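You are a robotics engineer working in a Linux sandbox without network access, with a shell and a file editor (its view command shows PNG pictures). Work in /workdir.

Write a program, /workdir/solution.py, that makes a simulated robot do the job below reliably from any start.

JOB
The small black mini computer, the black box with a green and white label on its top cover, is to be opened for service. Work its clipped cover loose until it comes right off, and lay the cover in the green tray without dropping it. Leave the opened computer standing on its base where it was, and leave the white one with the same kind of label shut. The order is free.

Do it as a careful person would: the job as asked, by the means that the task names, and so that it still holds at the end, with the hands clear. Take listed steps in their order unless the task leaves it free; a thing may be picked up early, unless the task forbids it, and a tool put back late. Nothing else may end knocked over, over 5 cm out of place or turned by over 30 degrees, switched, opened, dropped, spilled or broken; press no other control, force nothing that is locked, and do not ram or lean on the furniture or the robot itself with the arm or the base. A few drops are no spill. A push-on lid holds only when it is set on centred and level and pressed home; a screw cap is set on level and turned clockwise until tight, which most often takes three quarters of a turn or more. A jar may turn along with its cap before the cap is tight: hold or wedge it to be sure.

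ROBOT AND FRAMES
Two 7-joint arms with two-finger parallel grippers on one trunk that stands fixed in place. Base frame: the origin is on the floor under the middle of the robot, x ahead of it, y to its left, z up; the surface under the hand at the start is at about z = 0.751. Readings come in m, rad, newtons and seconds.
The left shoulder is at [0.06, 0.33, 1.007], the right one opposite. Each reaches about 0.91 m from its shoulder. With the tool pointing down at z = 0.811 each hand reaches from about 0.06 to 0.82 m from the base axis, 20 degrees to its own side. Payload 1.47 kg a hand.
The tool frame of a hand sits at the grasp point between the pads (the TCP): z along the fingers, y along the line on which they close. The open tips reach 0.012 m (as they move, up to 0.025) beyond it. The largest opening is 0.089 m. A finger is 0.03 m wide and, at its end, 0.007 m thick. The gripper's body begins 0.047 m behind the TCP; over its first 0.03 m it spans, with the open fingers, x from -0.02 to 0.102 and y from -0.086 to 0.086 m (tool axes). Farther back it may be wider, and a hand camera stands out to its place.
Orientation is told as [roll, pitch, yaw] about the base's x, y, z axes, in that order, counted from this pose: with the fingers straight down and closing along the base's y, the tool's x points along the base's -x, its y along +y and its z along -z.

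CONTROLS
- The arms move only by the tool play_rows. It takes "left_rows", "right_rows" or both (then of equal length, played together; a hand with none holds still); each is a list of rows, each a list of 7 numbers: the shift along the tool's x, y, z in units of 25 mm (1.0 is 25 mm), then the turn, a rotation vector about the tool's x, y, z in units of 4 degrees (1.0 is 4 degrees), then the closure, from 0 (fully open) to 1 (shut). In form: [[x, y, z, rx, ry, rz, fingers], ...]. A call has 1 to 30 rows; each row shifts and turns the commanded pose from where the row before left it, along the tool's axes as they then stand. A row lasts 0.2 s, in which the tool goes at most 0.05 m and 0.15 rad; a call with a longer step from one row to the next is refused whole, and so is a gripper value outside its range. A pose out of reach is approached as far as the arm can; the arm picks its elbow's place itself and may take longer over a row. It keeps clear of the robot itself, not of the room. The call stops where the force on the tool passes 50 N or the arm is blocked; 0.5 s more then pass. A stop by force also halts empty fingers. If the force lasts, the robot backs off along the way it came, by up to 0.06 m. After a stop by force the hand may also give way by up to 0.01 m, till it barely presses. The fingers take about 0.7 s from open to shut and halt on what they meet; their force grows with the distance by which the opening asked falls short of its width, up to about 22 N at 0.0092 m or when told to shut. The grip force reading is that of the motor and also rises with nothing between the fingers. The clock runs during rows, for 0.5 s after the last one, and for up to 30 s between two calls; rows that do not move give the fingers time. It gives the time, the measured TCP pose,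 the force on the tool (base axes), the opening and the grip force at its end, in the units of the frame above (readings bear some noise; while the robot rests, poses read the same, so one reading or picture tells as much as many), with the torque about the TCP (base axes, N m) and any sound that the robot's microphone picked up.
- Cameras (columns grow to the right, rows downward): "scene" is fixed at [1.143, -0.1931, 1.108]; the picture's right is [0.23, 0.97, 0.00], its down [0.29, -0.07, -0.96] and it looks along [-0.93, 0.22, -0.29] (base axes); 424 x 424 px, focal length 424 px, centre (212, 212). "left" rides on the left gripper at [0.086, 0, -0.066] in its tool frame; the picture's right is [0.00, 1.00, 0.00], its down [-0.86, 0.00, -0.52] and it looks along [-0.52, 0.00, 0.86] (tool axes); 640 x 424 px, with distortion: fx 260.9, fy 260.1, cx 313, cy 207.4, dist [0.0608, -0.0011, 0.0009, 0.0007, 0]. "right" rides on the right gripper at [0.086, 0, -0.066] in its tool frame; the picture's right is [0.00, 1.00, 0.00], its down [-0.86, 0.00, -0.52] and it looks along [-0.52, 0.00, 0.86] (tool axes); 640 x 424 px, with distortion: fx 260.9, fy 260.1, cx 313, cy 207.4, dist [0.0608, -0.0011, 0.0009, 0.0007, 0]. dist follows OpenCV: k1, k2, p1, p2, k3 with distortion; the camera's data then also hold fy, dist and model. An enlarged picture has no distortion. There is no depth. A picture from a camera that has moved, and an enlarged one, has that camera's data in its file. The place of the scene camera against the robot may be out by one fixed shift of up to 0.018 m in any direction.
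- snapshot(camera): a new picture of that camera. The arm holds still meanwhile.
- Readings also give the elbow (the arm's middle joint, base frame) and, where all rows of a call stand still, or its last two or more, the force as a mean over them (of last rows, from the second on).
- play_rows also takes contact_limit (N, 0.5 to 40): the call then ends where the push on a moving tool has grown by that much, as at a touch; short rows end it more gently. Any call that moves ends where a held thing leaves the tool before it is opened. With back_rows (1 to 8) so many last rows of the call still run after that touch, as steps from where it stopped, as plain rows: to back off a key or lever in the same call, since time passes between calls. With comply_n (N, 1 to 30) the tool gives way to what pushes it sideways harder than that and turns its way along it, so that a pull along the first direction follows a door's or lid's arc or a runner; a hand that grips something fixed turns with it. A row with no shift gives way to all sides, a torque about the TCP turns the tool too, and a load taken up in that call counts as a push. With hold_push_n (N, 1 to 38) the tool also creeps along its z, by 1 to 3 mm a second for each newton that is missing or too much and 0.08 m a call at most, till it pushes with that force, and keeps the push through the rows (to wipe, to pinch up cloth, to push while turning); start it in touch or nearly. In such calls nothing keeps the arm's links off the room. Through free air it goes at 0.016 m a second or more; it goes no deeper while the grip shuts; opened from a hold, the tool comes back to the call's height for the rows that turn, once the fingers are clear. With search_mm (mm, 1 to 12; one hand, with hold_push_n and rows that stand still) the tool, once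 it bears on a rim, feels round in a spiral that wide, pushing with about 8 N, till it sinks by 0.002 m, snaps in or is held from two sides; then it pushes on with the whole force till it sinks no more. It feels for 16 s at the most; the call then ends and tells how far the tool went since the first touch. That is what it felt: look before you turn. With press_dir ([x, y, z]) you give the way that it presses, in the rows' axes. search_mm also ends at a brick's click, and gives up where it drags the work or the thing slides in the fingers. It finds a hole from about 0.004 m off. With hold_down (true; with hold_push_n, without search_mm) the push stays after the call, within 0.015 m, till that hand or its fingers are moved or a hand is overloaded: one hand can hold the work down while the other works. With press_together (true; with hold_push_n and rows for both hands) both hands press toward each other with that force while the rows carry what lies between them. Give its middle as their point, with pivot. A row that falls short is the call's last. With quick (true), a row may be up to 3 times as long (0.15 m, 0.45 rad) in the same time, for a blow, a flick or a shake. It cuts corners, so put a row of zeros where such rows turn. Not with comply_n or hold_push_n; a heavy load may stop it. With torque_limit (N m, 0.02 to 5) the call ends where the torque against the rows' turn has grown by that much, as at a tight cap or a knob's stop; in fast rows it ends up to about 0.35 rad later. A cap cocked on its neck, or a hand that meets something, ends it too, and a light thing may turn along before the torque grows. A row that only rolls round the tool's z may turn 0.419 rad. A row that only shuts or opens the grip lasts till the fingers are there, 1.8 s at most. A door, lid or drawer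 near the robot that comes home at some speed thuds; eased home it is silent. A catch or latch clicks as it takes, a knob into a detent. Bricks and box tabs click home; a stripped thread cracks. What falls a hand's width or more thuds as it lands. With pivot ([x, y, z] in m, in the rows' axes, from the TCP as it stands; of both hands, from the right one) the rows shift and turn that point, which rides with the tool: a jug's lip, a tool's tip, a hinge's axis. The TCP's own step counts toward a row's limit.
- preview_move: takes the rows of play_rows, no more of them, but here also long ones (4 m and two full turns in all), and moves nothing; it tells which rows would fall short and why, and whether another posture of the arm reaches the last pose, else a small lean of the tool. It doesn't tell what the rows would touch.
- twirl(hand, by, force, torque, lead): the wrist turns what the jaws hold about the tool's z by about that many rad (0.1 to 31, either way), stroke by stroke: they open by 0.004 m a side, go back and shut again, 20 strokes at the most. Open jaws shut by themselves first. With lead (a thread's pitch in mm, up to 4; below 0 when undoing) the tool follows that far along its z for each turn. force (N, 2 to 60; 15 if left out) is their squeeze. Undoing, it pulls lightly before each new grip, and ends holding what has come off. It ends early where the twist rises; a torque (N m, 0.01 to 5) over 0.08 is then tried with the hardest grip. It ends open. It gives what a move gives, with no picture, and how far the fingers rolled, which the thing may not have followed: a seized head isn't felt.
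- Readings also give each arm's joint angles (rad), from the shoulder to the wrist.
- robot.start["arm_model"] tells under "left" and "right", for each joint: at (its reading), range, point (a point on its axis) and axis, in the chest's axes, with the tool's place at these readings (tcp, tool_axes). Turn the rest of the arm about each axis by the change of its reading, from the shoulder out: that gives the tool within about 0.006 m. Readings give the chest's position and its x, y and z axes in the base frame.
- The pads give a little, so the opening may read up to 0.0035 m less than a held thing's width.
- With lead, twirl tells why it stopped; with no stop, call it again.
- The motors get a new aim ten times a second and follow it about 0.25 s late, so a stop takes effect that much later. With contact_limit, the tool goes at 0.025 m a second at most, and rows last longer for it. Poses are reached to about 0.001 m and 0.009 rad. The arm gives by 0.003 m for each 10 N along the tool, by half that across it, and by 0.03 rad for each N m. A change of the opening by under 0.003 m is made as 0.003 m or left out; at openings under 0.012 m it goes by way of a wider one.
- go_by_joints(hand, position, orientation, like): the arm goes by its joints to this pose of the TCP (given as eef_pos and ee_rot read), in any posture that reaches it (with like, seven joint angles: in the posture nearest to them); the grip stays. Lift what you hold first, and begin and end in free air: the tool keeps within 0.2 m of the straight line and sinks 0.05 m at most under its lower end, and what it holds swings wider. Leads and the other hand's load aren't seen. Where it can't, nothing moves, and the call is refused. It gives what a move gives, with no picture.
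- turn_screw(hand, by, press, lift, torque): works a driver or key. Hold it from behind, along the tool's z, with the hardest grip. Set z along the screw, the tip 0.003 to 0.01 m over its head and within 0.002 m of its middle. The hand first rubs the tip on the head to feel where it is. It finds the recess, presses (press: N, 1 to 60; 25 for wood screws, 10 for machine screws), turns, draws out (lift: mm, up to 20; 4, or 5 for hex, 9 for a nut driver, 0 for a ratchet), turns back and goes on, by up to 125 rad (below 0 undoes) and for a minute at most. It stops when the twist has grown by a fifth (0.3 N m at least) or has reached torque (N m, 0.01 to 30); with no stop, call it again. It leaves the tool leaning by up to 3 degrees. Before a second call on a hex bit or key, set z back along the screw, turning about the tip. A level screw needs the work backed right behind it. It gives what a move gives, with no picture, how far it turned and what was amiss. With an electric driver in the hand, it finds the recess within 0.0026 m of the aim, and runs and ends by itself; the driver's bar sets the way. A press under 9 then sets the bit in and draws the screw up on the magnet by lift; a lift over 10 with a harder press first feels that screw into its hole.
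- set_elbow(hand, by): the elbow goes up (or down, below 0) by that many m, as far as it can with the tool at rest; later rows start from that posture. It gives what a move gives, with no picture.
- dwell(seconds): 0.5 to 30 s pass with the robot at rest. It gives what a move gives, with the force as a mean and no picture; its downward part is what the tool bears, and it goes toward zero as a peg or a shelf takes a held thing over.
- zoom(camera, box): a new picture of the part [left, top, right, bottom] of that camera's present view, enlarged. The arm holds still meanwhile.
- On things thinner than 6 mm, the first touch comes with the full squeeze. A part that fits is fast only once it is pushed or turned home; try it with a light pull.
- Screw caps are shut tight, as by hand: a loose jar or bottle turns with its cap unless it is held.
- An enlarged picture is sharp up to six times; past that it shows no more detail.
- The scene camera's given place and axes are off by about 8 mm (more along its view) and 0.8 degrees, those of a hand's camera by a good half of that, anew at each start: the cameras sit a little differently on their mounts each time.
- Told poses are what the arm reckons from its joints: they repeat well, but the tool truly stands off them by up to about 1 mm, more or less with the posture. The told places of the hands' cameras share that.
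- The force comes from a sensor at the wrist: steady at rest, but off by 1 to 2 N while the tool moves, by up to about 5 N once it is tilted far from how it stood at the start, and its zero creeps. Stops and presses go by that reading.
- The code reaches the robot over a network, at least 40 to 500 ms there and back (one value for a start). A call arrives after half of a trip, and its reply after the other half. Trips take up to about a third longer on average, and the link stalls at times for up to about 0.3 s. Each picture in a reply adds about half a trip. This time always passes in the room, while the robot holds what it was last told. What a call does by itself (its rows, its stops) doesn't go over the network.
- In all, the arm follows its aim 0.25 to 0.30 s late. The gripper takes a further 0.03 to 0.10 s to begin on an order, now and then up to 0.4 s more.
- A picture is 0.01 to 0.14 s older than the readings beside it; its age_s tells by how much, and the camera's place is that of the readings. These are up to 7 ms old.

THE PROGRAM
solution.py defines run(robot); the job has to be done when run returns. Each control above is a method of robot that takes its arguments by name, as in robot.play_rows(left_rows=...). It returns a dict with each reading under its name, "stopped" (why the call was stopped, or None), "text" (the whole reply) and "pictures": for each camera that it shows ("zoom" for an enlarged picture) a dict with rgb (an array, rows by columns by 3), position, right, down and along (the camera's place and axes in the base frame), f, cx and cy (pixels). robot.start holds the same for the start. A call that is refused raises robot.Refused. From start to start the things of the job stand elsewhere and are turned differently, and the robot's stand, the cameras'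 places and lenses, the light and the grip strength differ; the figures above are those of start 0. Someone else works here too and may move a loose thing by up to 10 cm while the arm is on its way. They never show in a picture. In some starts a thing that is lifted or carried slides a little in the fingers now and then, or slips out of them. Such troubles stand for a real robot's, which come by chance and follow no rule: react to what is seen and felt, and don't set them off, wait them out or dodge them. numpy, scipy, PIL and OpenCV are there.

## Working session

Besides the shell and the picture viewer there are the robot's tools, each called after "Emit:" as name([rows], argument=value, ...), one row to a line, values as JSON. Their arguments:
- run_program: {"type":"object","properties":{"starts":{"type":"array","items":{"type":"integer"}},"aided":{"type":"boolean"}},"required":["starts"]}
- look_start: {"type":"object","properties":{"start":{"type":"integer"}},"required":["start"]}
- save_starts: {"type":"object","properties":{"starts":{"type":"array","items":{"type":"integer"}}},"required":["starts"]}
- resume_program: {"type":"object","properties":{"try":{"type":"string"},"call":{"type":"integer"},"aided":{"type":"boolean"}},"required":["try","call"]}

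Start 0 reads:
time: 0.0
left_eef_pos: [0.4767, 0.2852, 1.0135]
left_ee_rot: [0.0, 0.0, 0.0]
left_force: [0.0, 0.0, 0.0]
left_wrist_torque: [0.0, 0.0, 0.0]
left_grip_width: 0.0888
left_grip_force: 0.1
left_joint angles: [1.332, -0.447, -1.045, 2.098, -0.398, 1.3, -2.697]
left_elbow: [0.08, 0.441, 1.2831]
right_eef_pos: [0.4464, -0.1197, 0.9945]
right_ee_rot: [0.0, 0.0, 0.002]
right_force: [0.0, 0.0, 0.0]
right_wrist_torque: [0.0, 0.0, 0.0]
right_grip_width: 0.0888
right_grip_force: 0.1
right_joint angles: [0.637, -0.115, -0.133, 2.087, -0.016, 1.169, -2.632]
right_elbow: [0.0781, -0.325, 1.3039]
chest position: [-0.0, -0.0, 1.007]
chest axes: [[1.0, 0.0, 0.0], [0.0, 1.0, 0.0], [0.0, 0.0, 1.0]]
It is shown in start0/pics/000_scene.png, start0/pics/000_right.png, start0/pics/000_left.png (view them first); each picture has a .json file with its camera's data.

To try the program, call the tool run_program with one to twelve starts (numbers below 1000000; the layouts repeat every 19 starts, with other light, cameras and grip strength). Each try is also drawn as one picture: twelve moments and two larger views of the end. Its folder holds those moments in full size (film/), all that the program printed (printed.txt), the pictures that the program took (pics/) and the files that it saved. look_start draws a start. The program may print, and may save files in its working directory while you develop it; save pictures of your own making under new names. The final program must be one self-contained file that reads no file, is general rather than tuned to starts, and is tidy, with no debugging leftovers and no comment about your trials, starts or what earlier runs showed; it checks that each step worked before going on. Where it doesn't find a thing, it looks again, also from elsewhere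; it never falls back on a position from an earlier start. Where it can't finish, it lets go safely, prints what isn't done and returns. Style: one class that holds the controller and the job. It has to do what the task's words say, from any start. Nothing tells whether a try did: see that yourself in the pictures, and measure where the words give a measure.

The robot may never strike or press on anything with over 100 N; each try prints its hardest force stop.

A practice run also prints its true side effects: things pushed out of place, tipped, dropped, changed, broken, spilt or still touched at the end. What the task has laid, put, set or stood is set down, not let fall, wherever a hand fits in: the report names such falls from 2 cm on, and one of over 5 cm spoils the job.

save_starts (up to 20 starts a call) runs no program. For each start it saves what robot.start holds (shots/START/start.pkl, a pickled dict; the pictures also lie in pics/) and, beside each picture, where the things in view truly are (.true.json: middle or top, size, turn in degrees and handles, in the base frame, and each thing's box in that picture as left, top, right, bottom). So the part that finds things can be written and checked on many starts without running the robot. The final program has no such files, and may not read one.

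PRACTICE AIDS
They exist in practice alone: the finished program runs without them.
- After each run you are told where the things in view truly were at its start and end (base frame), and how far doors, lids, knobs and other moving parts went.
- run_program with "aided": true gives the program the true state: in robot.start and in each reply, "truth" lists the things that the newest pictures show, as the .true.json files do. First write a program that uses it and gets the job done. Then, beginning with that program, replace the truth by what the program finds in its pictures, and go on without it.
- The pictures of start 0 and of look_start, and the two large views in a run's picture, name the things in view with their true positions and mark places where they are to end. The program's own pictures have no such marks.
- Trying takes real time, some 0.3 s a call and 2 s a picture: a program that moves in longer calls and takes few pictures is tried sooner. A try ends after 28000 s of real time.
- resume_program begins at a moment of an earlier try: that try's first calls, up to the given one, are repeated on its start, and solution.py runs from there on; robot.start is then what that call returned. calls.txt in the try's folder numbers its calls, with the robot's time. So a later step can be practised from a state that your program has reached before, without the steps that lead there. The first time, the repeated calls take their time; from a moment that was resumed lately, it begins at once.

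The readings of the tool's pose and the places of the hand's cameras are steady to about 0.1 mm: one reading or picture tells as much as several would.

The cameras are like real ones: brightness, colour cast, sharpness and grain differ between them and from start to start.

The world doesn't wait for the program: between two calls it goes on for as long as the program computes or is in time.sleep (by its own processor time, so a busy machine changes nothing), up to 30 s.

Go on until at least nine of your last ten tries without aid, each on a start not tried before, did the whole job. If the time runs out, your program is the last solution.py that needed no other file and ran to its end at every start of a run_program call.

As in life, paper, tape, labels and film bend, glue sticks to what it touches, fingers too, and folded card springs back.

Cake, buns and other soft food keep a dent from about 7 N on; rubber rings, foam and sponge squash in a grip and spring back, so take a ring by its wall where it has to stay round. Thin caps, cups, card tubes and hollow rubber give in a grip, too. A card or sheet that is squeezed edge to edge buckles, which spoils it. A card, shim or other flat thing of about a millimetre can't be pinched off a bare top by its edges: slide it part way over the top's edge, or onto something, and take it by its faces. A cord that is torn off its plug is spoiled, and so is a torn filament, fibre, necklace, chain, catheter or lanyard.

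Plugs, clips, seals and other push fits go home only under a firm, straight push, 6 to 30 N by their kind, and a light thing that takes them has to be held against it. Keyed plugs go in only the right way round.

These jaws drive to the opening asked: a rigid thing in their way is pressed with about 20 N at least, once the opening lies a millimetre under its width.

```bash
cd /workdir; ls -laR . | head -50; cat start0/pics/*.json; nproc; python3 -V
```

```text
.:
total 16
drwxr-xr-x  4 agent agent 4096 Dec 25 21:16 .
drwxr-xr-x 22 root  root  4096 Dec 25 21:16 ..
drwxr-xr-x  2 agent agent 4096 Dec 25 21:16 pics
drwxr-xr-x  3 agent agent 4096 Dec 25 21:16 start0

./pics:
total 8
drwxr-xr-x 2 agent agent 4096 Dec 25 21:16 .
drwxr-xr-x 4 agent agent 4096 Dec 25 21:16 ..

./start0:
total 12
drwxr-xr-x 3 agent agent 4096 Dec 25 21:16 .
drwxr-xr-x 4 agent agent 4096 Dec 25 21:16 ..
drwxr-xr-x 2 agent agent 4096 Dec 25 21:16 pics

./start0/pics:
total 1124
drwxr-xr-x 2 agent agent   4096 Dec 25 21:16 .
drwxr-xr-x 3 agent agent   4096 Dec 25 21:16 ..
-rw-r--r-- 1 agent agent    273 Jan  1  1970 000_left.json
-rw-r--r-- 1 agent agent 430718 Jan  1  1970 000_left.png
-rw-r--r-- 1 agent agent    274 Jan  1  1970 000_right.json
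-rw-r--r-- 1 agent agent 413246 Jan  1  1970 000_right.png
-rw-r--r-- 1 agent agent    195 Jan  1  1970 000_scene.json
-rw-r--r-- 1 agent agent 282326 Jan  1  1970 000_scene.png
{"position": [0.3904, 0.2852, 1.0806], "right": [-0.0006, 1.0, 0.0004], "down": [0.8559, 0.0004, 0.5171], "along": [0.5171, 0.0006, -0.8559], "f": 260.9, "cx": 313.0, "cy": 207.4, "fy": 260.1, "dist": [0.0608, -0.0011, 0.0009, 0.0007, 0], "model": "radial", "age_s": 0.038}{"position": [0.3597, -0.1199, 1.0609], "right": [-0.0009, 1.0, 0.0005], "down": [0.8563, 0.0005, 0.5165], "along": [0.5165, 0.0009, -0.8563], "f": 260.9, "cx": 313.0, "cy": 207.4, "fy": 260.1, "dist": [0.0608, -0.0011, 0.0009, 0.0007, 0], "model": "radial", "age_s": 0.033}{"position": [1.143, -0.1931, 1.108], "right": [0.2292, 0.9734, 0.0], "down": [0.2852, -0.0672, -0.9561], "along": [-0.9307, 0.2192, -0.293], "f": 423.8, "cx": 212.0, "cy": 212.0, "age_s": 0.081}2
Python 3.13.15
```

View /workdir/start0/pics/000_scene.png

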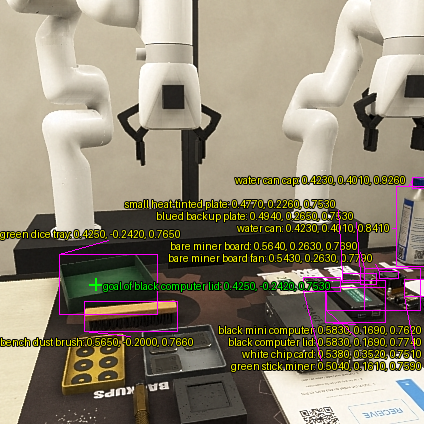

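View /workdir/start0/pics/000_right.png

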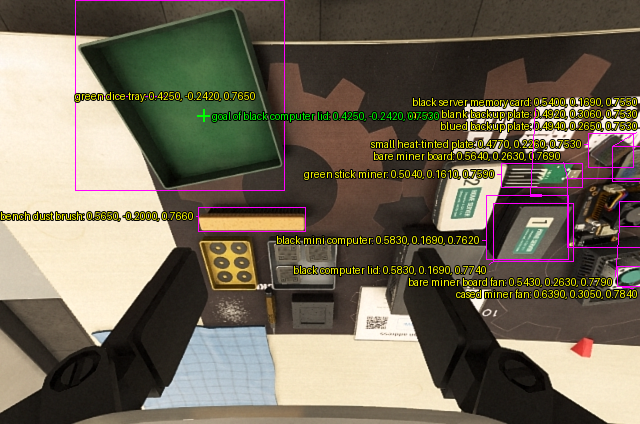

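View /workdir/start0/pics/000_left.png

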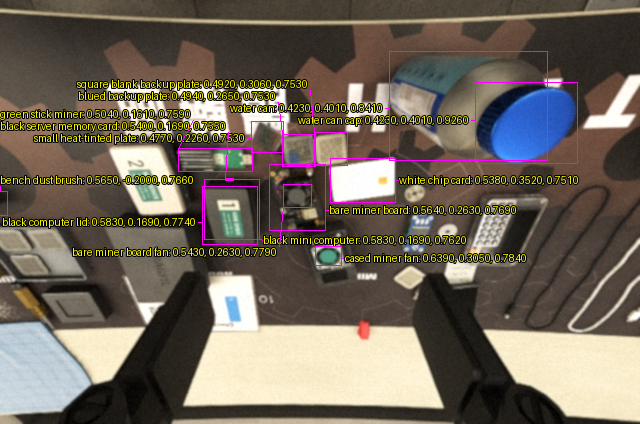

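Emit:
save_starts(starts=[0,1,2,3,4,5,6,7,8,9,10,11,12,13,14,15,16,17,18])

```text
shots/0: start.pkl, pics/000_scene.true.json, pics/000_right.true.json, pics/000_left.true.json
shots/1: start.pkl, pics/000_scene.true.json, pics/000_right.true.json, pics/000_left.true.json
shots/2: start.pkl, pics/000_scene.true.json, pics/000_right.true.json, pics/000_left.true.json
shots/3: start.pkl, pics/000_scene.true.json, pics/000_right.true.json, pics/000_left.true.json
shots/4: start.pkl, pics/000_scene.true.json, pics/000_right.true.json, pics/000_left.true.json
shots/5: start.pkl, pics/000_scene.true.json, pics/000_right.true.json, pics/000_left.true.json
shots/6: start.pkl, pics/000_scene.true.json, pics/000_right.true.json, pics/000_left.true.json
shots/7: start.pkl, pics/000_scene.true.json, pics/000_right.true.json, pics/000_left.true.json
shots/8: start.pkl, pics/000_scene.true.json, pics/000_right.true.json, pics/000_left.true.json
shots/9: start.pkl, pics/000_scene.true.json, pics/000_right.true.json, pics/000_left.true.json
shots/10: start.pkl, pics/000_scene.true.json, pics/000_right.true.json, pics/000_left.true.json
shots/11: start.pkl, pics/000_scene.true.json, pics/000_right.true.json, pics/000_left.true.json
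shots/12: start.pkl, pics/000_scene.true.json, pics/000_right.true.json, pics/000_left.true.json
shots/13: start.pkl, pics/000_scene.true.json, pics/000_right.true.json, pics/000_left.true.json
shots/14: start.pkl, pics/000_scene.true.json, pics/000_right.true.json, pics/000_left.true.json
shots/15: start.pkl, pics/000_scene.true.json, pics/000_right.true.json, pics/000_left.true.json
shots/16: start.pkl, pics/000_scene.true.json, pics/000_right.true.json, pics/000_left.true.json
shots/17: start.pkl, pics/000_scene.true.json, pics/000_right.true.json, pics/000_left.true.json
shots/18: start.pkl, pics/000_scene.true.json, pics/000_right.true.json, pics/000_left.true.json
```

```bash
cd /workdir; ls -R shots | head -40; cat shots/0/pics/*.true.json | head -c 9000
```

```text
shots:
0
1
10
11
12
13
14
15
16
17
18
2
3
4
5
6
7
8
9

shots/0:
pics
start.pkl

shots/0/pics:
000_left.json
000_left.png
000_left.true.json
000_right.json
000_right.png
000_right.true.json
000_scene.json
000_scene.png
000_scene.true.json

shots/1:
pics
start.pkl

{"time_s": 0.0, "things": [{"name": "black mini computer", "centre": [0.583, 0.169, 0.762], "size": [0.093, 0.062, 0.022], "yaw": 0.0, "tilt": 0, "foot_top_z": [0.751, 0.773], "box": [204, 179, 259, 239]}, {"name": "black computer lid", "centre": [0.583, 0.169, 0.774], "size": [0.094, 0.064, 0.009], "yaw": 0.0, "tilt": 0, "foot_top_z": [0.769, 0.778], "box": [202, 186, 257, 244]}, {"name": "green dice tray", "top": [0.425, -0.242, 0.753], "size": [0.144, 0.144], "yaw": 102.0}, {"name": "water can cap", "centre": [0.423, 0.401, 0.926], "size": [0.04, 0.039, 0.016], "yaw": 21.0, "tilt": 0, "foot_top_z": [0.918, 0.934], "box": [475, 82, 577, 163]}, {"name": "water can", "centre": [0.423, 0.401, 0.841], "size": [0.063, 0.062, 0.18], "yaw": 21.0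, "tilt": 0, "foot_top_z": [0.751, 0.931], "box": [389, 51, 547, 160]}, {"name": "bare miner board fan", "centre": [0.543, 0.263, 0.779], "moves": "turns", "axis": [0.0, 0.0, 1.0], "pivot": [0.543, 0.263, 0.779], "now": 0.0, "shut_open": [0.0, 360.0], "box": [283, 184, 311, 207]}, {"name": "bare miner board", "centre": [0.564, 0.263, 0.769], "size": [0.097, 0.057, 0.036], "yaw": 13.0, "tilt": 0, "foot_top_z": [0.751, 0.787], "box": [269, 164, 325, 230]}, {"name": "blued backup plate", "centre": [0.494, 0.265, 0.753], "size": [0.04, 0.04, 0.004], "yaw": 8.0, "tilt": 0, "foot_top_z": [0.751, 0.755], "box": [282, 134, 315, 166]}, {"name": "square blank backup plate", "centre": [0.492, 0.306, 0.753], "size": [0.04, 0.04, 0.004], "yaw": 8.0, "tilt": 0, "foot_top_z": [0.751, 0.755], "box": [314, 132, 347, 165]}, {"name": "small heat-tinted plate", "centre": [0.477, 0.226, 0.753], "size": [0.027, 0.034, 0.004], "yaw": -30.0, "tilt": 0, "foot_top_z": [0.751, 0.754], "box": [251, 121, 283, 152]}, {"name": "green dice tray", "centre": [0.425, -0.242, 0.765], "size": [0.15, 0.15, 0.028], "yaw": 12.0, "tilt": 0, "foot_top_z": [0.751, 0.779]}, {"name": "bench dust brush", "centre": [0.565, -0.2, 0.766], "size": [0.14, 0.022, 0.03], "yaw": 90.0, "tilt": 0, "foot_top_z": [0.751, 0.781], "box": [-31, 191, 7, 215]}, {"name": "white chip card", "centre": [0.538, 0.352, 0.751], "size": [0.054, 0.086, 0.001], "yaw": 9.0, "tilt": 0, "foot_top_z": [0.751, 0.752], "box": [330, 158, 395, 202]}, {"name": "cased miner fan", "centre": [0.639, 0.305, 0.784], "moves": "turns", "axis": [0.0, 0.0, 1.0], "pivot": [0.639, 0.305, 0.785], "now": 0.0, "shut_open": [0.0, 360.0], "box": [315, 246, 341, 265]}, {"name": "black server memory card", "centre": [0.54, 0.169, 0.755], "size": [0.011, 0.001, 0.015],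 "yaw": -90.0, "tilt": 90, "foot_top_z": [0.755, 0.756], "box": [225, 178, 233, 180]}, {"name": "green stick miner", "centre": [0.504, 0.161, 0.759], "size": [0.026, 0.017, 0.086], "yaw": 0.0, "tilt": 90, "foot_top_z": [0.751, 0.768], "box": [178, 148, 252, 171]}]}{"time_s": 0.0, "things": [{"name": "black mini computer", "centre": [0.583, 0.169, 0.762], "size": [0.093, 0.062, 0.022], "yaw": 0.0, "tilt": 0, "foot_top_z": [0.751, 0.773], "box": [486, 195, 568, 259]}, {"name": "black computer lid", "centre": [0.583, 0.169, 0.774], "size": [0.094, 0.064, 0.009], "yaw": 0.0, "tilt": 0, "foot_top_z": [0.769, 0.778], "box": [493, 203, 573, 261]}, {"name": "green dice tray", "top": [0.425, -0.242, 0.753], "size": [0.144, 0.144], "yaw": 102.0}, {"name": "water can cap", "centre": [0.423, 0.401, 0.926], "size": [0.04, 0.039, 0.016], "yaw": 21.0, "tilt": 0, "foot_top_z": [0.918, 0.934]}, {"name": "water can", "centre": [0.423, 0.401, 0.841], "size": [0.063, 0.062, 0.18], "yaw": 21.0, "tilt": 0, "foot_top_z": [0.751, 0.931]}, {"name": "bare miner board fan", "centre": [0.543, 0.263, 0.779], "moves": "turns", "axis": [0.0, 0.0, 1.0], "pivot": [0.543, 0.263, 0.779], "now": 0.0, "shut_open": [0.0, 360.0], "box": [619, 201, 658, 226]}, {"name": "bare miner board", "centre": [0.564, 0.263, 0.769], "size": [0.097, 0.057, 0.036], "yaw": 13.0, "tilt": 0, "foot_top_z": [0.751, 0.787], "box": [567, 178, 659, 247]}, {"name": "blued backup plate", "centre": [0.494, 0.265, 0.753], "size": [0.04, 0.04, 0.004], "yaw": 8.0, "tilt": 0, "foot_top_z": [0.751, 0.755], "box": [612, 146, 660, 181]}, {"name": "square blank backup plate", "centre": [0.492, 0.306, 0.753], "size": [0.04, 0.04, 0.004], "yaw": 8.0, "tilt": 0, "foot_top_z": [0.751, 0.755], "box": [652, 168, 659, 179]}, {"name": "small heat-tinted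 plate", "centre": [0.477, 0.226, 0.753], "size": [0.027, 0.034, 0.004], "yaw": -30.0, "tilt": 0, "foot_top_z": [0.751, 0.754], "box": [588, 133, 633, 167]}, {"name": "green dice tray", "centre": [0.425, -0.242, 0.765], "size": [0.15, 0.15, 0.028], "yaw": 12.0, "tilt": 0, "foot_top_z": [0.751, 0.779], "box": [75, 0, 284, 190]}, {"name": "bench dust brush", "centre": [0.565, -0.2, 0.766], "size": [0.14, 0.022, 0.03], "yaw": 90.0, "tilt": 0, "foot_top_z": [0.751, 0.781], "box": [198, 207, 305, 231]}, {"name": "white chip card", "centre": [0.538, 0.352, 0.751], "size": [0.054, 0.086, 0.001], "yaw": 9.0, "tilt": 0, "foot_top_z": [0.751, 0.752]}, {"name": "cased miner fan", "centre": [0.639, 0.305, 0.784], "moves": "turns", "axis": [0.0, 0.0, 1.0], "pivot": [0.639, 0.305, 0.785], "now": 0.0, "shut_open": [0.0, 360.0], "box": [617, 266, 650, 286]}, {"name": "black server memory card", "centre": [0.54, 0.169, 0.755], "size": [0.011, 0.001, 0.015], "yaw": -90.0, "tilt": 90, "foot_top_z": [0.755, 0.756], "box": [530, 194, 541, 196]}, {"name": "green stick miner", "centre": [0.504, 0.161, 0.759], "size": [0.026, 0.017, 0.086], "yaw": 0.0, "tilt": 90, "foot_top_z": [0.751, 0.768], "box": [501, 163, 582, 187]}]}{"time_s": 0.0, "things": [{"name": "black mini computer", "centre": [0.583, 0.169, 0.762], "size": [0.093, 0.062, 0.022], "yaw": 0.0, "tilt": 0, "foot_top_z": [0.751, 0.773], "box": [325, 287, 385, 322]}, {"name": "black computer lid", "centre": [0.583, 0.169, 0.774], "size": [0.094, 0.064, 0.009], "yaw": 0.0, "tilt": 0, "foot_top_z": [0.769, 0.778], "box": [326, 280, 385, 310]}, {"name": "green dice tray", "top": [0.425, -0.242, 0.753], "size": [0.144, 0.144], "yaw": 102.0}, {"name": "water can cap", "centre": [0.423, 0.401, 0.926], "size": [0.04, 0.039, 0.016], "yaw": 21.0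, "tilt": 0, "foot_top_z": [0.918, 0.934], "box": [412, 177, 424, 188]}, {"name": "water can", "centre": [0.423, 0.401, 0.841], "size": [0.063, 0.062, 0.18], "yaw": 21.0, "tilt": 0, "foot_top_z": [0.751, 0.931], "box": [396, 186, 424, 266]}, {"name": "bare miner board fan", "centre": [0.543, 0.263, 0.779], "moves": "turns", "axis": [0.0, 0.0, 1.0], "pivot": [0.543, 0.263, 0.779], "now": 0.0, "shut_open": [0.0, 360.0], "box": [379, 271, 398, 278]}, {"name": "bare miner board", "centre": [0.564, 0.263, 0.769], "size": [0.097, 0.057, 0.036], "yaw": 13.0, "tilt": 0, "foot_top_z": [0.751, 0.787], "box": [364, 268, 420, 310]}, {"name": "blued backup plate", "centre": [0.494, 0.265, 0.753], "size": [0.04, 0.04, 0.004], "yaw": 8.0, "tilt": 0, "foot_top_z": [0.751, 0.755], "box": [360, 273, 376, 284]}, {"name": "square blank backup plate", "centre": [0.492, 0.306, 0.753], "size": [0.04, 0.04, 0.004], "yaw": 8.0, "tilt": 0, "foot_top_z": [0.751, 0.755]}, {"name": "small heat-tinted plate", "centre": [0.477, 0.226, 0.753], "size": [0.027, 0.034, 0.004], "yaw": -30.0, "tilt": 0, "foot_top_z": [0.751, 0.754], "box": [342, 273, 360, 282]}, {"name": "green dice tray", "centre": [0.425, -0.242, 0.765], "size": [0.15, 0.15, 0.028], "yaw": 12.0, "tilt": 0, "foot_top_z": [0.751, 0.779], "box": [59, 254, 157, 314]}, {"name": "bench dust brush", "centre": [0.565, -0.2, 0.766], "size": [0.14, 0.022, 0.03], "yaw": 90.0, "tilt": 0, "foot_top_z": [0.751, 0.781], "box": [84, 301, 177, 331]}, {"name": "white chip card", "centre": [0.538, 0.352, 0.751], "size": [0.054, 0.086, 0.001], "yaw": 9.0, "tilt": 0, "foot_top_z": [0.751, 0.752], "box": [404, 279, 424, 296]}, {"name": "cased miner fan", "centre": [0.639, 0.305, 0.784], "moves": "turns", "axis": [0.0, 0.0, 1.0], "pivot": [0.639, 0.305, 0.785],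 "now": 0.0, "shut_open": [0.0, 360.0]}, {"name": "black server memory card", "centre": [0.54, 0.169, 0.755], "size": [0.011, 0.001, 0.015], "yaw": -90.0, "tilt": 90, "foot_top_z": [0.755, 0.756]}, {"name": "green stick miner", "centre": [0.504, 0.161, 0.759], "size": [0.026, 0.017, 0.086], "yaw": 0.0, "tilt": 90, "foot_top_z": [0.751, 0.768], "box": [303, 277, 340, 291]}]}
```

```bash
cd /workdir; mkdir -p dev; cat > dev/tr.py <<'E'
import json,pickle,numpy as np
def truth(s):
    d={}
    for c in ['left','right','scene']:
        for t in json.load(open(f'/workdir/shots/{s}/pics/000_{c}.true.json'))['things']:
            k=t['name']+(' top' if 'top' in t else '')
            e=d.setdefault(k,dict(t,seen=[]))
            if 'box' in t: e['seen'].append(c)
    return d
def start(s): return pickle.load(open(f'/workdir/shots/{s}/start.pkl','rb'))
E
python3 - <<'E'
import sys; sys.path.insert(0,'/workdir/dev')
from tr import *
s=start(0)
print({k:(v if k not in('pictures','arm_model') else '...') for k,v in s.items()})
print(s['arm_model'])
print({k:v for k,v in s['pictures']['left'].items() if k!='rgb'})
names=set()
for i in range(19):
    d=truth(i); s=start(i); names|=set(d)
    print(i,s['left_eef_pos'],s['right_eef_pos'],s['chest position'])
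    for k in d:
        if 'computer' in k or 'tray' in k and 'top' not in k: print('    ',k,d[k].get('centre'),d[k].get('size'),d[k].get('yaw'),d[k].get('foot_top_z'),d[k]['seen'])
print(names)
E
```

```text
{'stopped': None, 'text': 'time: 0.0\nleft_eef_pos: [0.4767, 0.2852, 1.0135]\nleft_ee_rot: [0.0, 0.0, 0.0]\nleft_force: [0.0, 0.0, 0.0]\nleft_wrist_torque: [0.0, 0.0, 0.0]\nleft_grip_width: 0.0888\nleft_grip_force: 0.1\nleft_joint angles: [1.332, -0.447, -1.045, 2.098, -0.398, 1.3, -2.697]\nleft_elbow: [0.08, 0.441, 1.2831]\nright_eef_pos: [0.4464, -0.1197, 0.9945]\nright_ee_rot: [0.0, 0.0, 0.002]\nright_force: [0.0, 0.0, 0.0]\nright_wrist_torque: [0.0, 0.0, 0.0]\nright_grip_width: 0.0888\nright_grip_force: 0.1\nright_joint angles: [0.637, -0.115, -0.133, 2.087, -0.016, 1.169, -2.632]\nright_elbow: [0.0781, -0.325, 1.3039]\nchest position: [-0.0, -0.0, 1.007]\nchest axes: [[1.0, 0.0, 0.0], [0.0, 1.0, 0.0], [0.0, 0.0, 1.0]]', 'time': 0.0, 'left_eef_pos': [0.4767, 0.2852, 1.0135], 'left_ee_rot': [0.0, 0.0, 0.0], 'left_force': [0.0, 0.0, 0.0], 'left_wrist_torque': [0.0, 0.0, 0.0], 'left_grip_width': 0.0888, 'left_grip_force': 0.1, 'left_joint angles': [1.332, -0.447, -1.045, 2.098, -0.398, 1.3, -2.697], 'left_elbow': [0.08, 0.441, 1.2831], 'right_eef_pos': [0.4464, -0.1197, 0.9945], 'right_ee_rot': [0.0, 0.0, 0.002], 'right_force': [0.0, 0.0, 0.0], 'right_wrist_torque': [0.0, 0.0, 0.0], 'right_grip_width': 0.0888, 'right_grip_force': 0.1, 'right_joint angles': [0.637, -0.115, -0.133, 2.087, -0.016, 1.169, -2.632], 'right_elbow': [0.0781, -0.325, 1.3039], 'chest position': [-0.0, -0.0, 1.007], 'chest axes': [[1.0, 0.0, 0.0], [0.0, 1.0, 0.0], [0.0, 0.0, 1.0]], 'pictures': '...', 'arm_model': '...'}
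{'left': {'at': [1.33151, -0.44611, -1.04493, 2.09789, -0.39776, 1.30079, -2.69723], 'range': [[-3.05433, 3.05433], [-2.02458, 2.05949], [-3.05433, 3.05433], [-0.05236, 3.15905], [-3.05433, 3.05433], [-1.65806, 3.10669], [-3.05433, 3.05433]], 'point': [[0.06, 0.33, 0.0], [0.06, 0.33, 0.0], [0.03, 0.4528, 0.2643], [0.0798, 0.4405, 0.2757], [0.408, 0.3177, 0.2532], [0.408, 0.3177, 0.2532], [0.4766, 0.285, 0.1563]], 'axis': [[0.0, 0.0, -1.0], [0.9715, 0.237, 0.0], [0.1023, -0.4192, -0.9021], [0.3027, 0.877, -0.3732], [-0.8704, 0.4139, 0.2666], [0.4295, 0.9031, 0.0001], [-0.0002, -0.0001, 1.0]], 'slides': [False, False, False, False, False, False, False], 'tcp': [0.4767, 0.285, 0.0065], 'tool_axes': [[-1.0, -0.0005, -0.0002], [-0.0005, 1.0, 0.0001], [0.0002, 0.0001, -1.0]]}, 'right': {'at': [0.63687, -0.11589, -0.13282, 2.08759, -0.01588, 1.16937, -2.63161], 'range': [[-3.05433, 3.05433], [-2.02458, 2.05949], [-3.05433, 3.05433], [-0.05236, 3.15905], [-3.05433, 3.05433], [-1.65806, 3.10669], [-3.05433, 3.05433]], 'point': [[0.06, -0.33, 0.0], [0.06, -0.33, 0.0], [0.0328, -0.3501, 0.291], [0.0785, -0.325, 0.2971], [0.3804, -0.157, 0.2344], [0.3804, -0.157, 0.2344], [0.4466, -0.1198, 0.1373]], 'axis': [[0.0, 0.0, 1.0], [-0.5947, 0.8039, 0.0], [-0.0929, -0.0687, 0.9933], [-0.4837, 0.8751, 0.0153], [0.8025, 0.4505, -0.3912], [-0.4893, 0.8721, 0.0006], [-0.0007, 0.0003, -1.0]], 'slides': [False, False, False, False, False, False, False], 'tcp': [0.4465, -0.1197, -0.0125], 'tool_axes': [[-1.0, -0.0012, 0.0007], [-0.0012, 1.0, 0.0003], [-0.0007, 0.0003, -1.0]]}}
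{'position': array([0.3904, 0.2852, 1.0806]), 'right': array([-6.e-04,  1.e+00,  4.e-04]), 'down': array([8.559e-01, 4.000e-04, 5.171e-01]), 'along': array([ 5.171e-01,  6.000e-04, -8.559e-01]), 'f': 260.9, 'cx': 313.0, 'cy': 207.4, 'fy': 260.1, 'dist': array([ 0.0608, -0.0011,  0.0009,  0.0007,  0.    ]), 'model': 'radial', 'age_s': 0.038}
0 [0.4767, 0.2852, 1.0135] [0.4464, -0.1197, 0.9945] [-0.0, -0.0, 1.007]
     black mini computer [0.583, 0.169, 0.762] [0.093, 0.062, 0.022] 0.0 [0.751, 0.773] ['left', 'right', 'scene']
     black computer lid [0.583, 0.169, 0.774] [0.094, 0.064, 0.009] 0.0 [0.769, 0.778] ['left', 'right', 'scene']
     green dice tray [0.425, -0.242, 0.765] [0.15, 0.15, 0.028] 12.0 [0.751, 0.779] ['right', 'scene']
1 [0.4585, 0.273, 1.0335] [0.6139, -0.1708, 0.9713] [-0.0001, -0.0001, 1.0069]
     black mini computer [0.632, 0.17, 0.762] [0.093, 0.062, 0.022] 0.0 [0.751, 0.773] ['left', 'right', 'scene']
     black computer lid [0.632, 0.17, 0.774] [0.094, 0.064, 0.009] 0.0 [0.769, 0.778] ['left', 'right', 'scene']
     grey plate tray [0.71, -0.135, 0.757] [0.104, 0.104, 0.012] 0.0 [0.751, 0.763] ['left', 'right', 'scene']
     yellow washer tray [0.71, -0.25, 0.757] [0.104, 0.074, 0.012] 0.0 [0.751, 0.763] ['left', 'right', 'scene']
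2 [0.4085, 0.218, 1.0647] [0.4533, -0.092, 0.9842] [-0.0, 0.0, 1.007]
     black mini computer [0.632, 0.17, 0.762] [0.093, 0.062, 0.022] 0.0 [0.751, 0.773] ['left', 'right', 'scene']
     black computer lid [0.632, 0.17, 0.774] [0.094, 0.064, 0.009] 0.0 [0.769, 0.778] ['left', 'right', 'scene']
     green dice tray [0.476, -0.162, 0.765] [0.15, 0.15, 0.028] -99.0 [0.751, 0.779] ['left', 'right', 'scene']
     white computer lid [0.58, 0.077, 0.774] [0.094, 0.064, 0.009] 3.0 [0.769, 0.778] ['left', 'right', 'scene']
     white mini computer [0.58, 0.077, 0.762] [0.093, 0.062, 0.022] 3.0 [0.751, 0.773] ['left', 'right', 'scene']
3 [0.4095, 0.2154, 1.0629] [0.4506, -0.1039, 1.0435] [-0.0001, -0.0002, 1.007]
     black mini computer [0.683, 0.219, 0.762] [0.093, 0.062, 0.022] 0.0 [0.751, 0.773] ['left', 'right', 'scene']
     black computer lid [0.683, 0.219, 0.774] [0.094, 0.064, 0.009] 0.0 [0.769, 0.778] ['left', 'right', 'scene']
     green dice tray [0.53, -0.148, 0.765] [0.15, 0.15, 0.028] 134.0 [0.751, 0.779] ['left', 'right', 'scene']
     white computer lid [0.63, 0.127, 0.774] [0.094, 0.064, 0.009] 3.0 [0.769, 0.778] ['left', 'right', 'scene']
     white mini computer [0.63, 0.127, 0.762] [0.093, 0.062, 0.022] 3.0 [0.751, 0.773] ['left', 'right', 'scene']
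4 [0.4509, 0.2508, 1.004] [0.4429, -0.1314, 0.9941] [-0.0, 0.0, 1.0071]
     black mini computer [0.583, 0.169, 0.762] [0.093, 0.062, 0.022] 0.0 [0.751, 0.773] ['left', 'right', 'scene']
     black computer lid [0.583, 0.169, 0.774] [0.094, 0.064, 0.009] 0.0 [0.769, 0.778] ['left', 'right', 'scene']
     green dice tray [0.422, -0.161, 0.765] [0.15, 0.15, 0.028] 69.0 [0.751, 0.779] ['left', 'right', 'scene']
5 [0.4686, 0.257, 0.9972] [0.5802, -0.1203, 0.9547] [0.0001, 0.0001, 1.007]
     black mini computer [0.632, 0.22, 0.762] [0.093, 0.062, 0.022] 0.0 [0.751, 0.773] ['left', 'right', 'scene']
     black computer lid [0.632, 0.22, 0.774] [0.094, 0.064, 0.009] 0.0 [0.769, 0.778] ['left', 'right', 'scene']
     green dice tray [0.479, -0.155, 0.765] [0.15, 0.15, 0.028] 27.0 [0.751, 0.779] ['left', 'right', 'scene']
     grey plate tray [0.71, -0.085, 0.757] [0.104, 0.104, 0.012] 0.0 [0.751, 0.763] ['left', 'right', 'scene']
     yellow washer tray [0.71, -0.2, 0.757] [0.104, 0.074, 0.012] 0.0 [0.751, 0.763] ['left', 'right', 'scene']
6 [0.4138, 0.2075, 1.0474] [0.5725, -0.1839, 0.9785] [-0.0001, -0.0, 1.0069]
     black mini computer [0.632, 0.12, 0.762] [0.093, 0.062, 0.022] 0.0 [0.751, 0.773] ['left', 'right', 'scene']
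     black computer lid [0.632, 0.12, 0.774] [0.094, 0.064, 0.009] 0.0 [0.769, 0.778] ['left', 'right', 'scene']
     green dice tray [0.472, -0.229, 0.765] [0.15, 0.15, 0.028] -71.0 [0.751, 0.779] ['left', 'right', 'scene']
     grey plate tray [0.71, -0.185, 0.757] [0.104, 0.104, 0.012] 0.0 [0.751, 0.763] ['left', 'right', 'scene']
     yellow washer tray [0.71, -0.3, 0.757] [0.104, 0.074, 0.012] 0.0 [0.751, 0.763] ['left', 'right']
7 [0.4099, 0.2146, 1.0335] [0.4691, -0.1587, 1.0083] [0.0001, 0.0, 1.0069]
     black mini computer [0.682, 0.17, 0.762] [0.093, 0.062, 0.022] 0.0 [0.751, 0.773] ['left', 'right', 'scene']
     black computer lid [0.682, 0.17, 0.774] [0.094, 0.064, 0.009] 0.0 [0.769, 0.778] ['left', 'right', 'scene']
     green dice tray [0.536, -0.21, 0.765] [0.15, 0.15, 0.028] 6.0 [0.751, 0.779] ['left', 'right', 'scene']
     white computer lid [0.63, 0.077, 0.774] [0.094, 0.064, 0.009] 3.0 [0.769, 0.778] ['left', 'right', 'scene']
8 [0.4678, 0.3084, 1.0321] [0.4554, -0.0826, 0.9941] [-0.0001, -0.0001, 1.007]
     black mini computer [0.632, 0.22, 0.762] [0.093, 0.062, 0.022] 0.0 [0.751, 0.773] ['left', 'right', 'scene']
     black computer lid [0.632, 0.22, 0.774] [0.094, 0.064, 0.009] 0.0 [0.769, 0.778] ['left', 'right', 'scene']
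     green dice tray [0.499, -0.178, 0.765] [0.15, 0.15, 0.028] 86.0 [0.751, 0.779] ['left', 'right', 'scene']
     white computer lid [0.58, 0.127, 0.774] [0.094, 0.064, 0.009] 3.0 [0.769, 0.778] ['left', 'right', 'scene']
9 [0.4089, 0.2168, 1.023] [0.4416, -0.139, 1.0398] [-0.0001, 0.0001, 1.0071]
     black mini computer [0.632, 0.12, 0.762] [0.093, 0.062, 0.022] 0.0 [0.751, 0.773] ['left', 'right', 'scene']
     black computer lid [0.632, 0.12, 0.774] [0.094, 0.064, 0.009] 0.0 [0.769, 0.778] ['left', 'right', 'scene']
     green dice tray [0.477, -0.24, 0.765] [0.15, 0.15, 0.028] 31.0 [0.751, 0.779] ['left', 'right', 'scene']
     white computer lid [0.58, 0.027, 0.774] [0.094, 0.064, 0.009] 3.0 [0.769, 0.778] ['left', 'right', 'scene']
     white mini computer [0.58, 0.027, 0.762] [0.093, 0.062, 0.022] 3.0 [0.751, 0.773] ['left', 'right']
10 [0.4088, 0.2155, 1.0447] [0.4472, -0.1193, 1.0167] [-0.0, -0.0001, 1.007]
     black mini computer [0.633, 0.169, 0.762] [0.093, 0.062, 0.022] 0.0 [0.751, 0.773] ['left', 'right', 'scene']
     black computer lid [0.633, 0.169, 0.774] [0.094, 0.064, 0.009] 0.0 [0.769, 0.778] ['left', 'right', 'scene']
     green dice tray [0.473, -0.191, 0.765] [0.15, 0.15, 0.028] -65.0 [0.751, 0.779] ['left', 'right', 'scene']
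     white computer lid [0.58, 0.077, 0.774] [0.094, 0.064, 0.009] 3.0 [0.769, 0.778] ['left', 'right', 'scene']
     white mini computer [0.58, 0.077, 0.762] [0.093, 0.062, 0.022] 3.0 [0.751, 0.773] ['left', 'right', 'scene']
11 [0.4701, 0.3324, 0.9931] [0.4556, -0.081, 0.9994] [-0.0, 0.0001, 1.0069]
     black mini computer [0.632, 0.22, 0.762] [0.093, 0.062, 0.022] 0.0 [0.751, 0.773] ['left', 'right', 'scene']
     black computer lid [0.632, 0.22, 0.774] [0.094, 0.064, 0.009] 0.0 [0.769, 0.778] ['left', 'right', 'scene']
     green dice tray [0.491, -0.136, 0.765] [0.15, 0.15, 0.028] -85.0 [0.751, 0.779] ['left', 'right', 'scene']
12 [0.5726, 0.2103, 0.9848] [0.5272, -0.2374, 0.9798] [0.0001, -0.0001, 1.007]
     black mini computer [0.582, 0.12, 0.762] [0.093, 0.062, 0.022] 0.0 [0.751, 0.773] ['left', 'right', 'scene']
     black computer lid [0.582, 0.12, 0.774] [0.094, 0.064, 0.009] 0.0 [0.769, 0.778] ['left', 'right', 'scene']
     green dice tray [0.428, -0.223, 0.765] [0.15, 0.15, 0.028] 132.0 [0.751, 0.779] ['right', 'scene']
13 [0.4661, 0.2617, 0.9556] [0.4497, -0.1079, 0.9977] [0.0, 0.0001, 1.0069]
     black mini computer [0.683, 0.169, 0.762] [0.093, 0.062, 0.022] 0.0 [0.751, 0.773] ['left', 'right', 'scene']
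     black computer lid [0.683, 0.169, 0.774] [0.094, 0.064, 0.009] 0.0 [0.769, 0.778] ['left', 'right', 'scene']
     green dice tray [0.521, -0.159, 0.765] [0.15, 0.15, 0.028] 74.0 [0.751, 0.779] ['left', 'right', 'scene']
     white computer lid [0.63, 0.077, 0.774] [0.094, 0.064, 0.009] 3.0 [0.769, 0.778] ['left', 'right', 'scene']
14 [0.4877, 0.2167, 0.9622] [0.5595, -0.2239, 0.9716] [-0.0, 0.0001, 1.007]
     black mini computer [0.632, 0.12, 0.762] [0.093, 0.062, 0.022] 0.0 [0.751, 0.773] ['left', 'right', 'scene']
     black computer lid [0.632, 0.12, 0.774] [0.094, 0.064, 0.009] 0.0 [0.769, 0.778] ['left', 'right', 'scene']
     green dice tray [0.466, -0.231, 0.765] [0.15, 0.15, 0.028] 97.0 [0.751, 0.779] ['left', 'right', 'scene']
15 [0.459, 0.2633, 0.9777] [0.3879, -0.051, 1.0508] [0.0001, -0.0002, 1.0069]
     black mini computer [0.583, 0.219, 0.762] [0.093, 0.062, 0.022] 0.0 [0.751, 0.773] ['left', 'right', 'scene']
     black computer lid [0.583, 0.219, 0.774] [0.094, 0.064, 0.009] 0.0 [0.769, 0.778] ['left', 'right', 'scene']
     white computer lid [0.53, 0.127, 0.774] [0.094, 0.064, 0.009] 3.0 [0.769, 0.778] ['left', 'right', 'scene']
     white mini computer [0.53, 0.127, 0.762] [0.093, 0.062, 0.022] 3.0 [0.751, 0.773] ['left', 'right', 'scene']
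16 [0.3389, 0.6172, 1.0137] [0.4171, -0.1998, 1.0651] [0.0001, 0.0001, 1.0069]
     black mini computer [0.682, 0.17, 0.762] [0.093, 0.062, 0.022] 0.0 [0.751, 0.773] ['left', 'right', 'scene']
     black computer lid [0.682, 0.17, 0.774] [0.094, 0.064, 0.009] 0.0 [0.769, 0.778] ['left', 'right', 'scene']
     green dice tray [0.534, -0.242, 0.765] [0.15, 0.15, 0.028] -35.0 [0.751, 0.779] ['right', 'scene']
17 [0.4402, 0.1428, 1.0439] [0.5967, -0.1928, 0.9823] [-0.0, -0.0, 1.0071]
     black mini computer [0.632, 0.12, 0.762] [0.093, 0.062, 0.022] 0.0 [0.751, 0.773] ['left', 'right', 'scene']
     black computer lid [0.632, 0.12, 0.774] [0.094, 0.064, 0.009] 0.0 [0.769, 0.778] ['left', 'right', 'scene']
     green dice tray [0.501, -0.224, 0.765] [0.15, 0.15, 0.028] 79.0 [0.751, 0.779] ['left', 'right', 'scene']
     grey plate tray [0.71, -0.185, 0.757] [0.104, 0.104, 0.012] 0.0 [0.751, 0.763] ['left', 'right', 'scene']
     yellow washer tray [0.71, -0.3, 0.757] [0.104, 0.074, 0.012] 0.0 [0.751, 0.763] ['left', 'right', 'scene']
18 [0.4339, 0.1623, 1.0212] [0.4281, -0.1758, 1.0503] [-0.0, -0.0001, 1.007]
     black mini computer [0.682, 0.12, 0.762] [0.093, 0.062, 0.022] 0.0 [0.751, 0.773] ['left', 'right', 'scene']
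     black computer lid [0.682, 0.12, 0.774] [0.094, 0.064, 0.009] 0.0 [0.769, 0.778] ['left', 'right', 'scene']
     green dice tray [0.521, -0.251, 0.765] [0.15, 0.15, 0.028] -106.0 [0.751, 0.779] ['left', 'right', 'scene']
     white computer lid [0.63, 0.027, 0.774] [0.094, 0.064, 0.009] 3.0 [0.769, 0.778] ['left', 'right', 'scene']
     white mini computer [0.63, 0.027, 0.762] [0.093, 0.062, 0.022] 3.0 [0.751, 0.773] ['left', 'right', 'scene']
{'square blank backup plate', 'bench power supply', 'green stick miner', 'green dice tray top', 'white chip card', 'green dice tray', 'white computer lid', 'cased miner', 'black mini computer', 'bare miner board fan', 'cased miner fan', 'white mini computer', 'blued backup plate', 'small heat-tinted plate', 'water can', 'yellow washer tray', 'water can cap', 'bare miner board', 'bench power supply cord', 'spare washer', 'power supply switch', 'node power button', 'grey plate tray', 'red server memory card', 'black server memory card', 'spare backup plate', 'black computer lid', 'bench dust brush'}
```

```bash
cd /workdir; python3 - <<'E'
from PIL import Image
for g in range(0,19,4):
    W=Image.new('RGB',(640*2+424,424*4))
    for j,s in enumerate(range(g,min(g+4,19))):
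        for c,x in(('scene',0),('right',424),('left',1064)):
            W.paste(Image.open(f'shots/{s}/pics/000_{c}.png'),(x,424*j))
    W.save(f'dev/m{g}.png')
E
```

```text
(no output)
```

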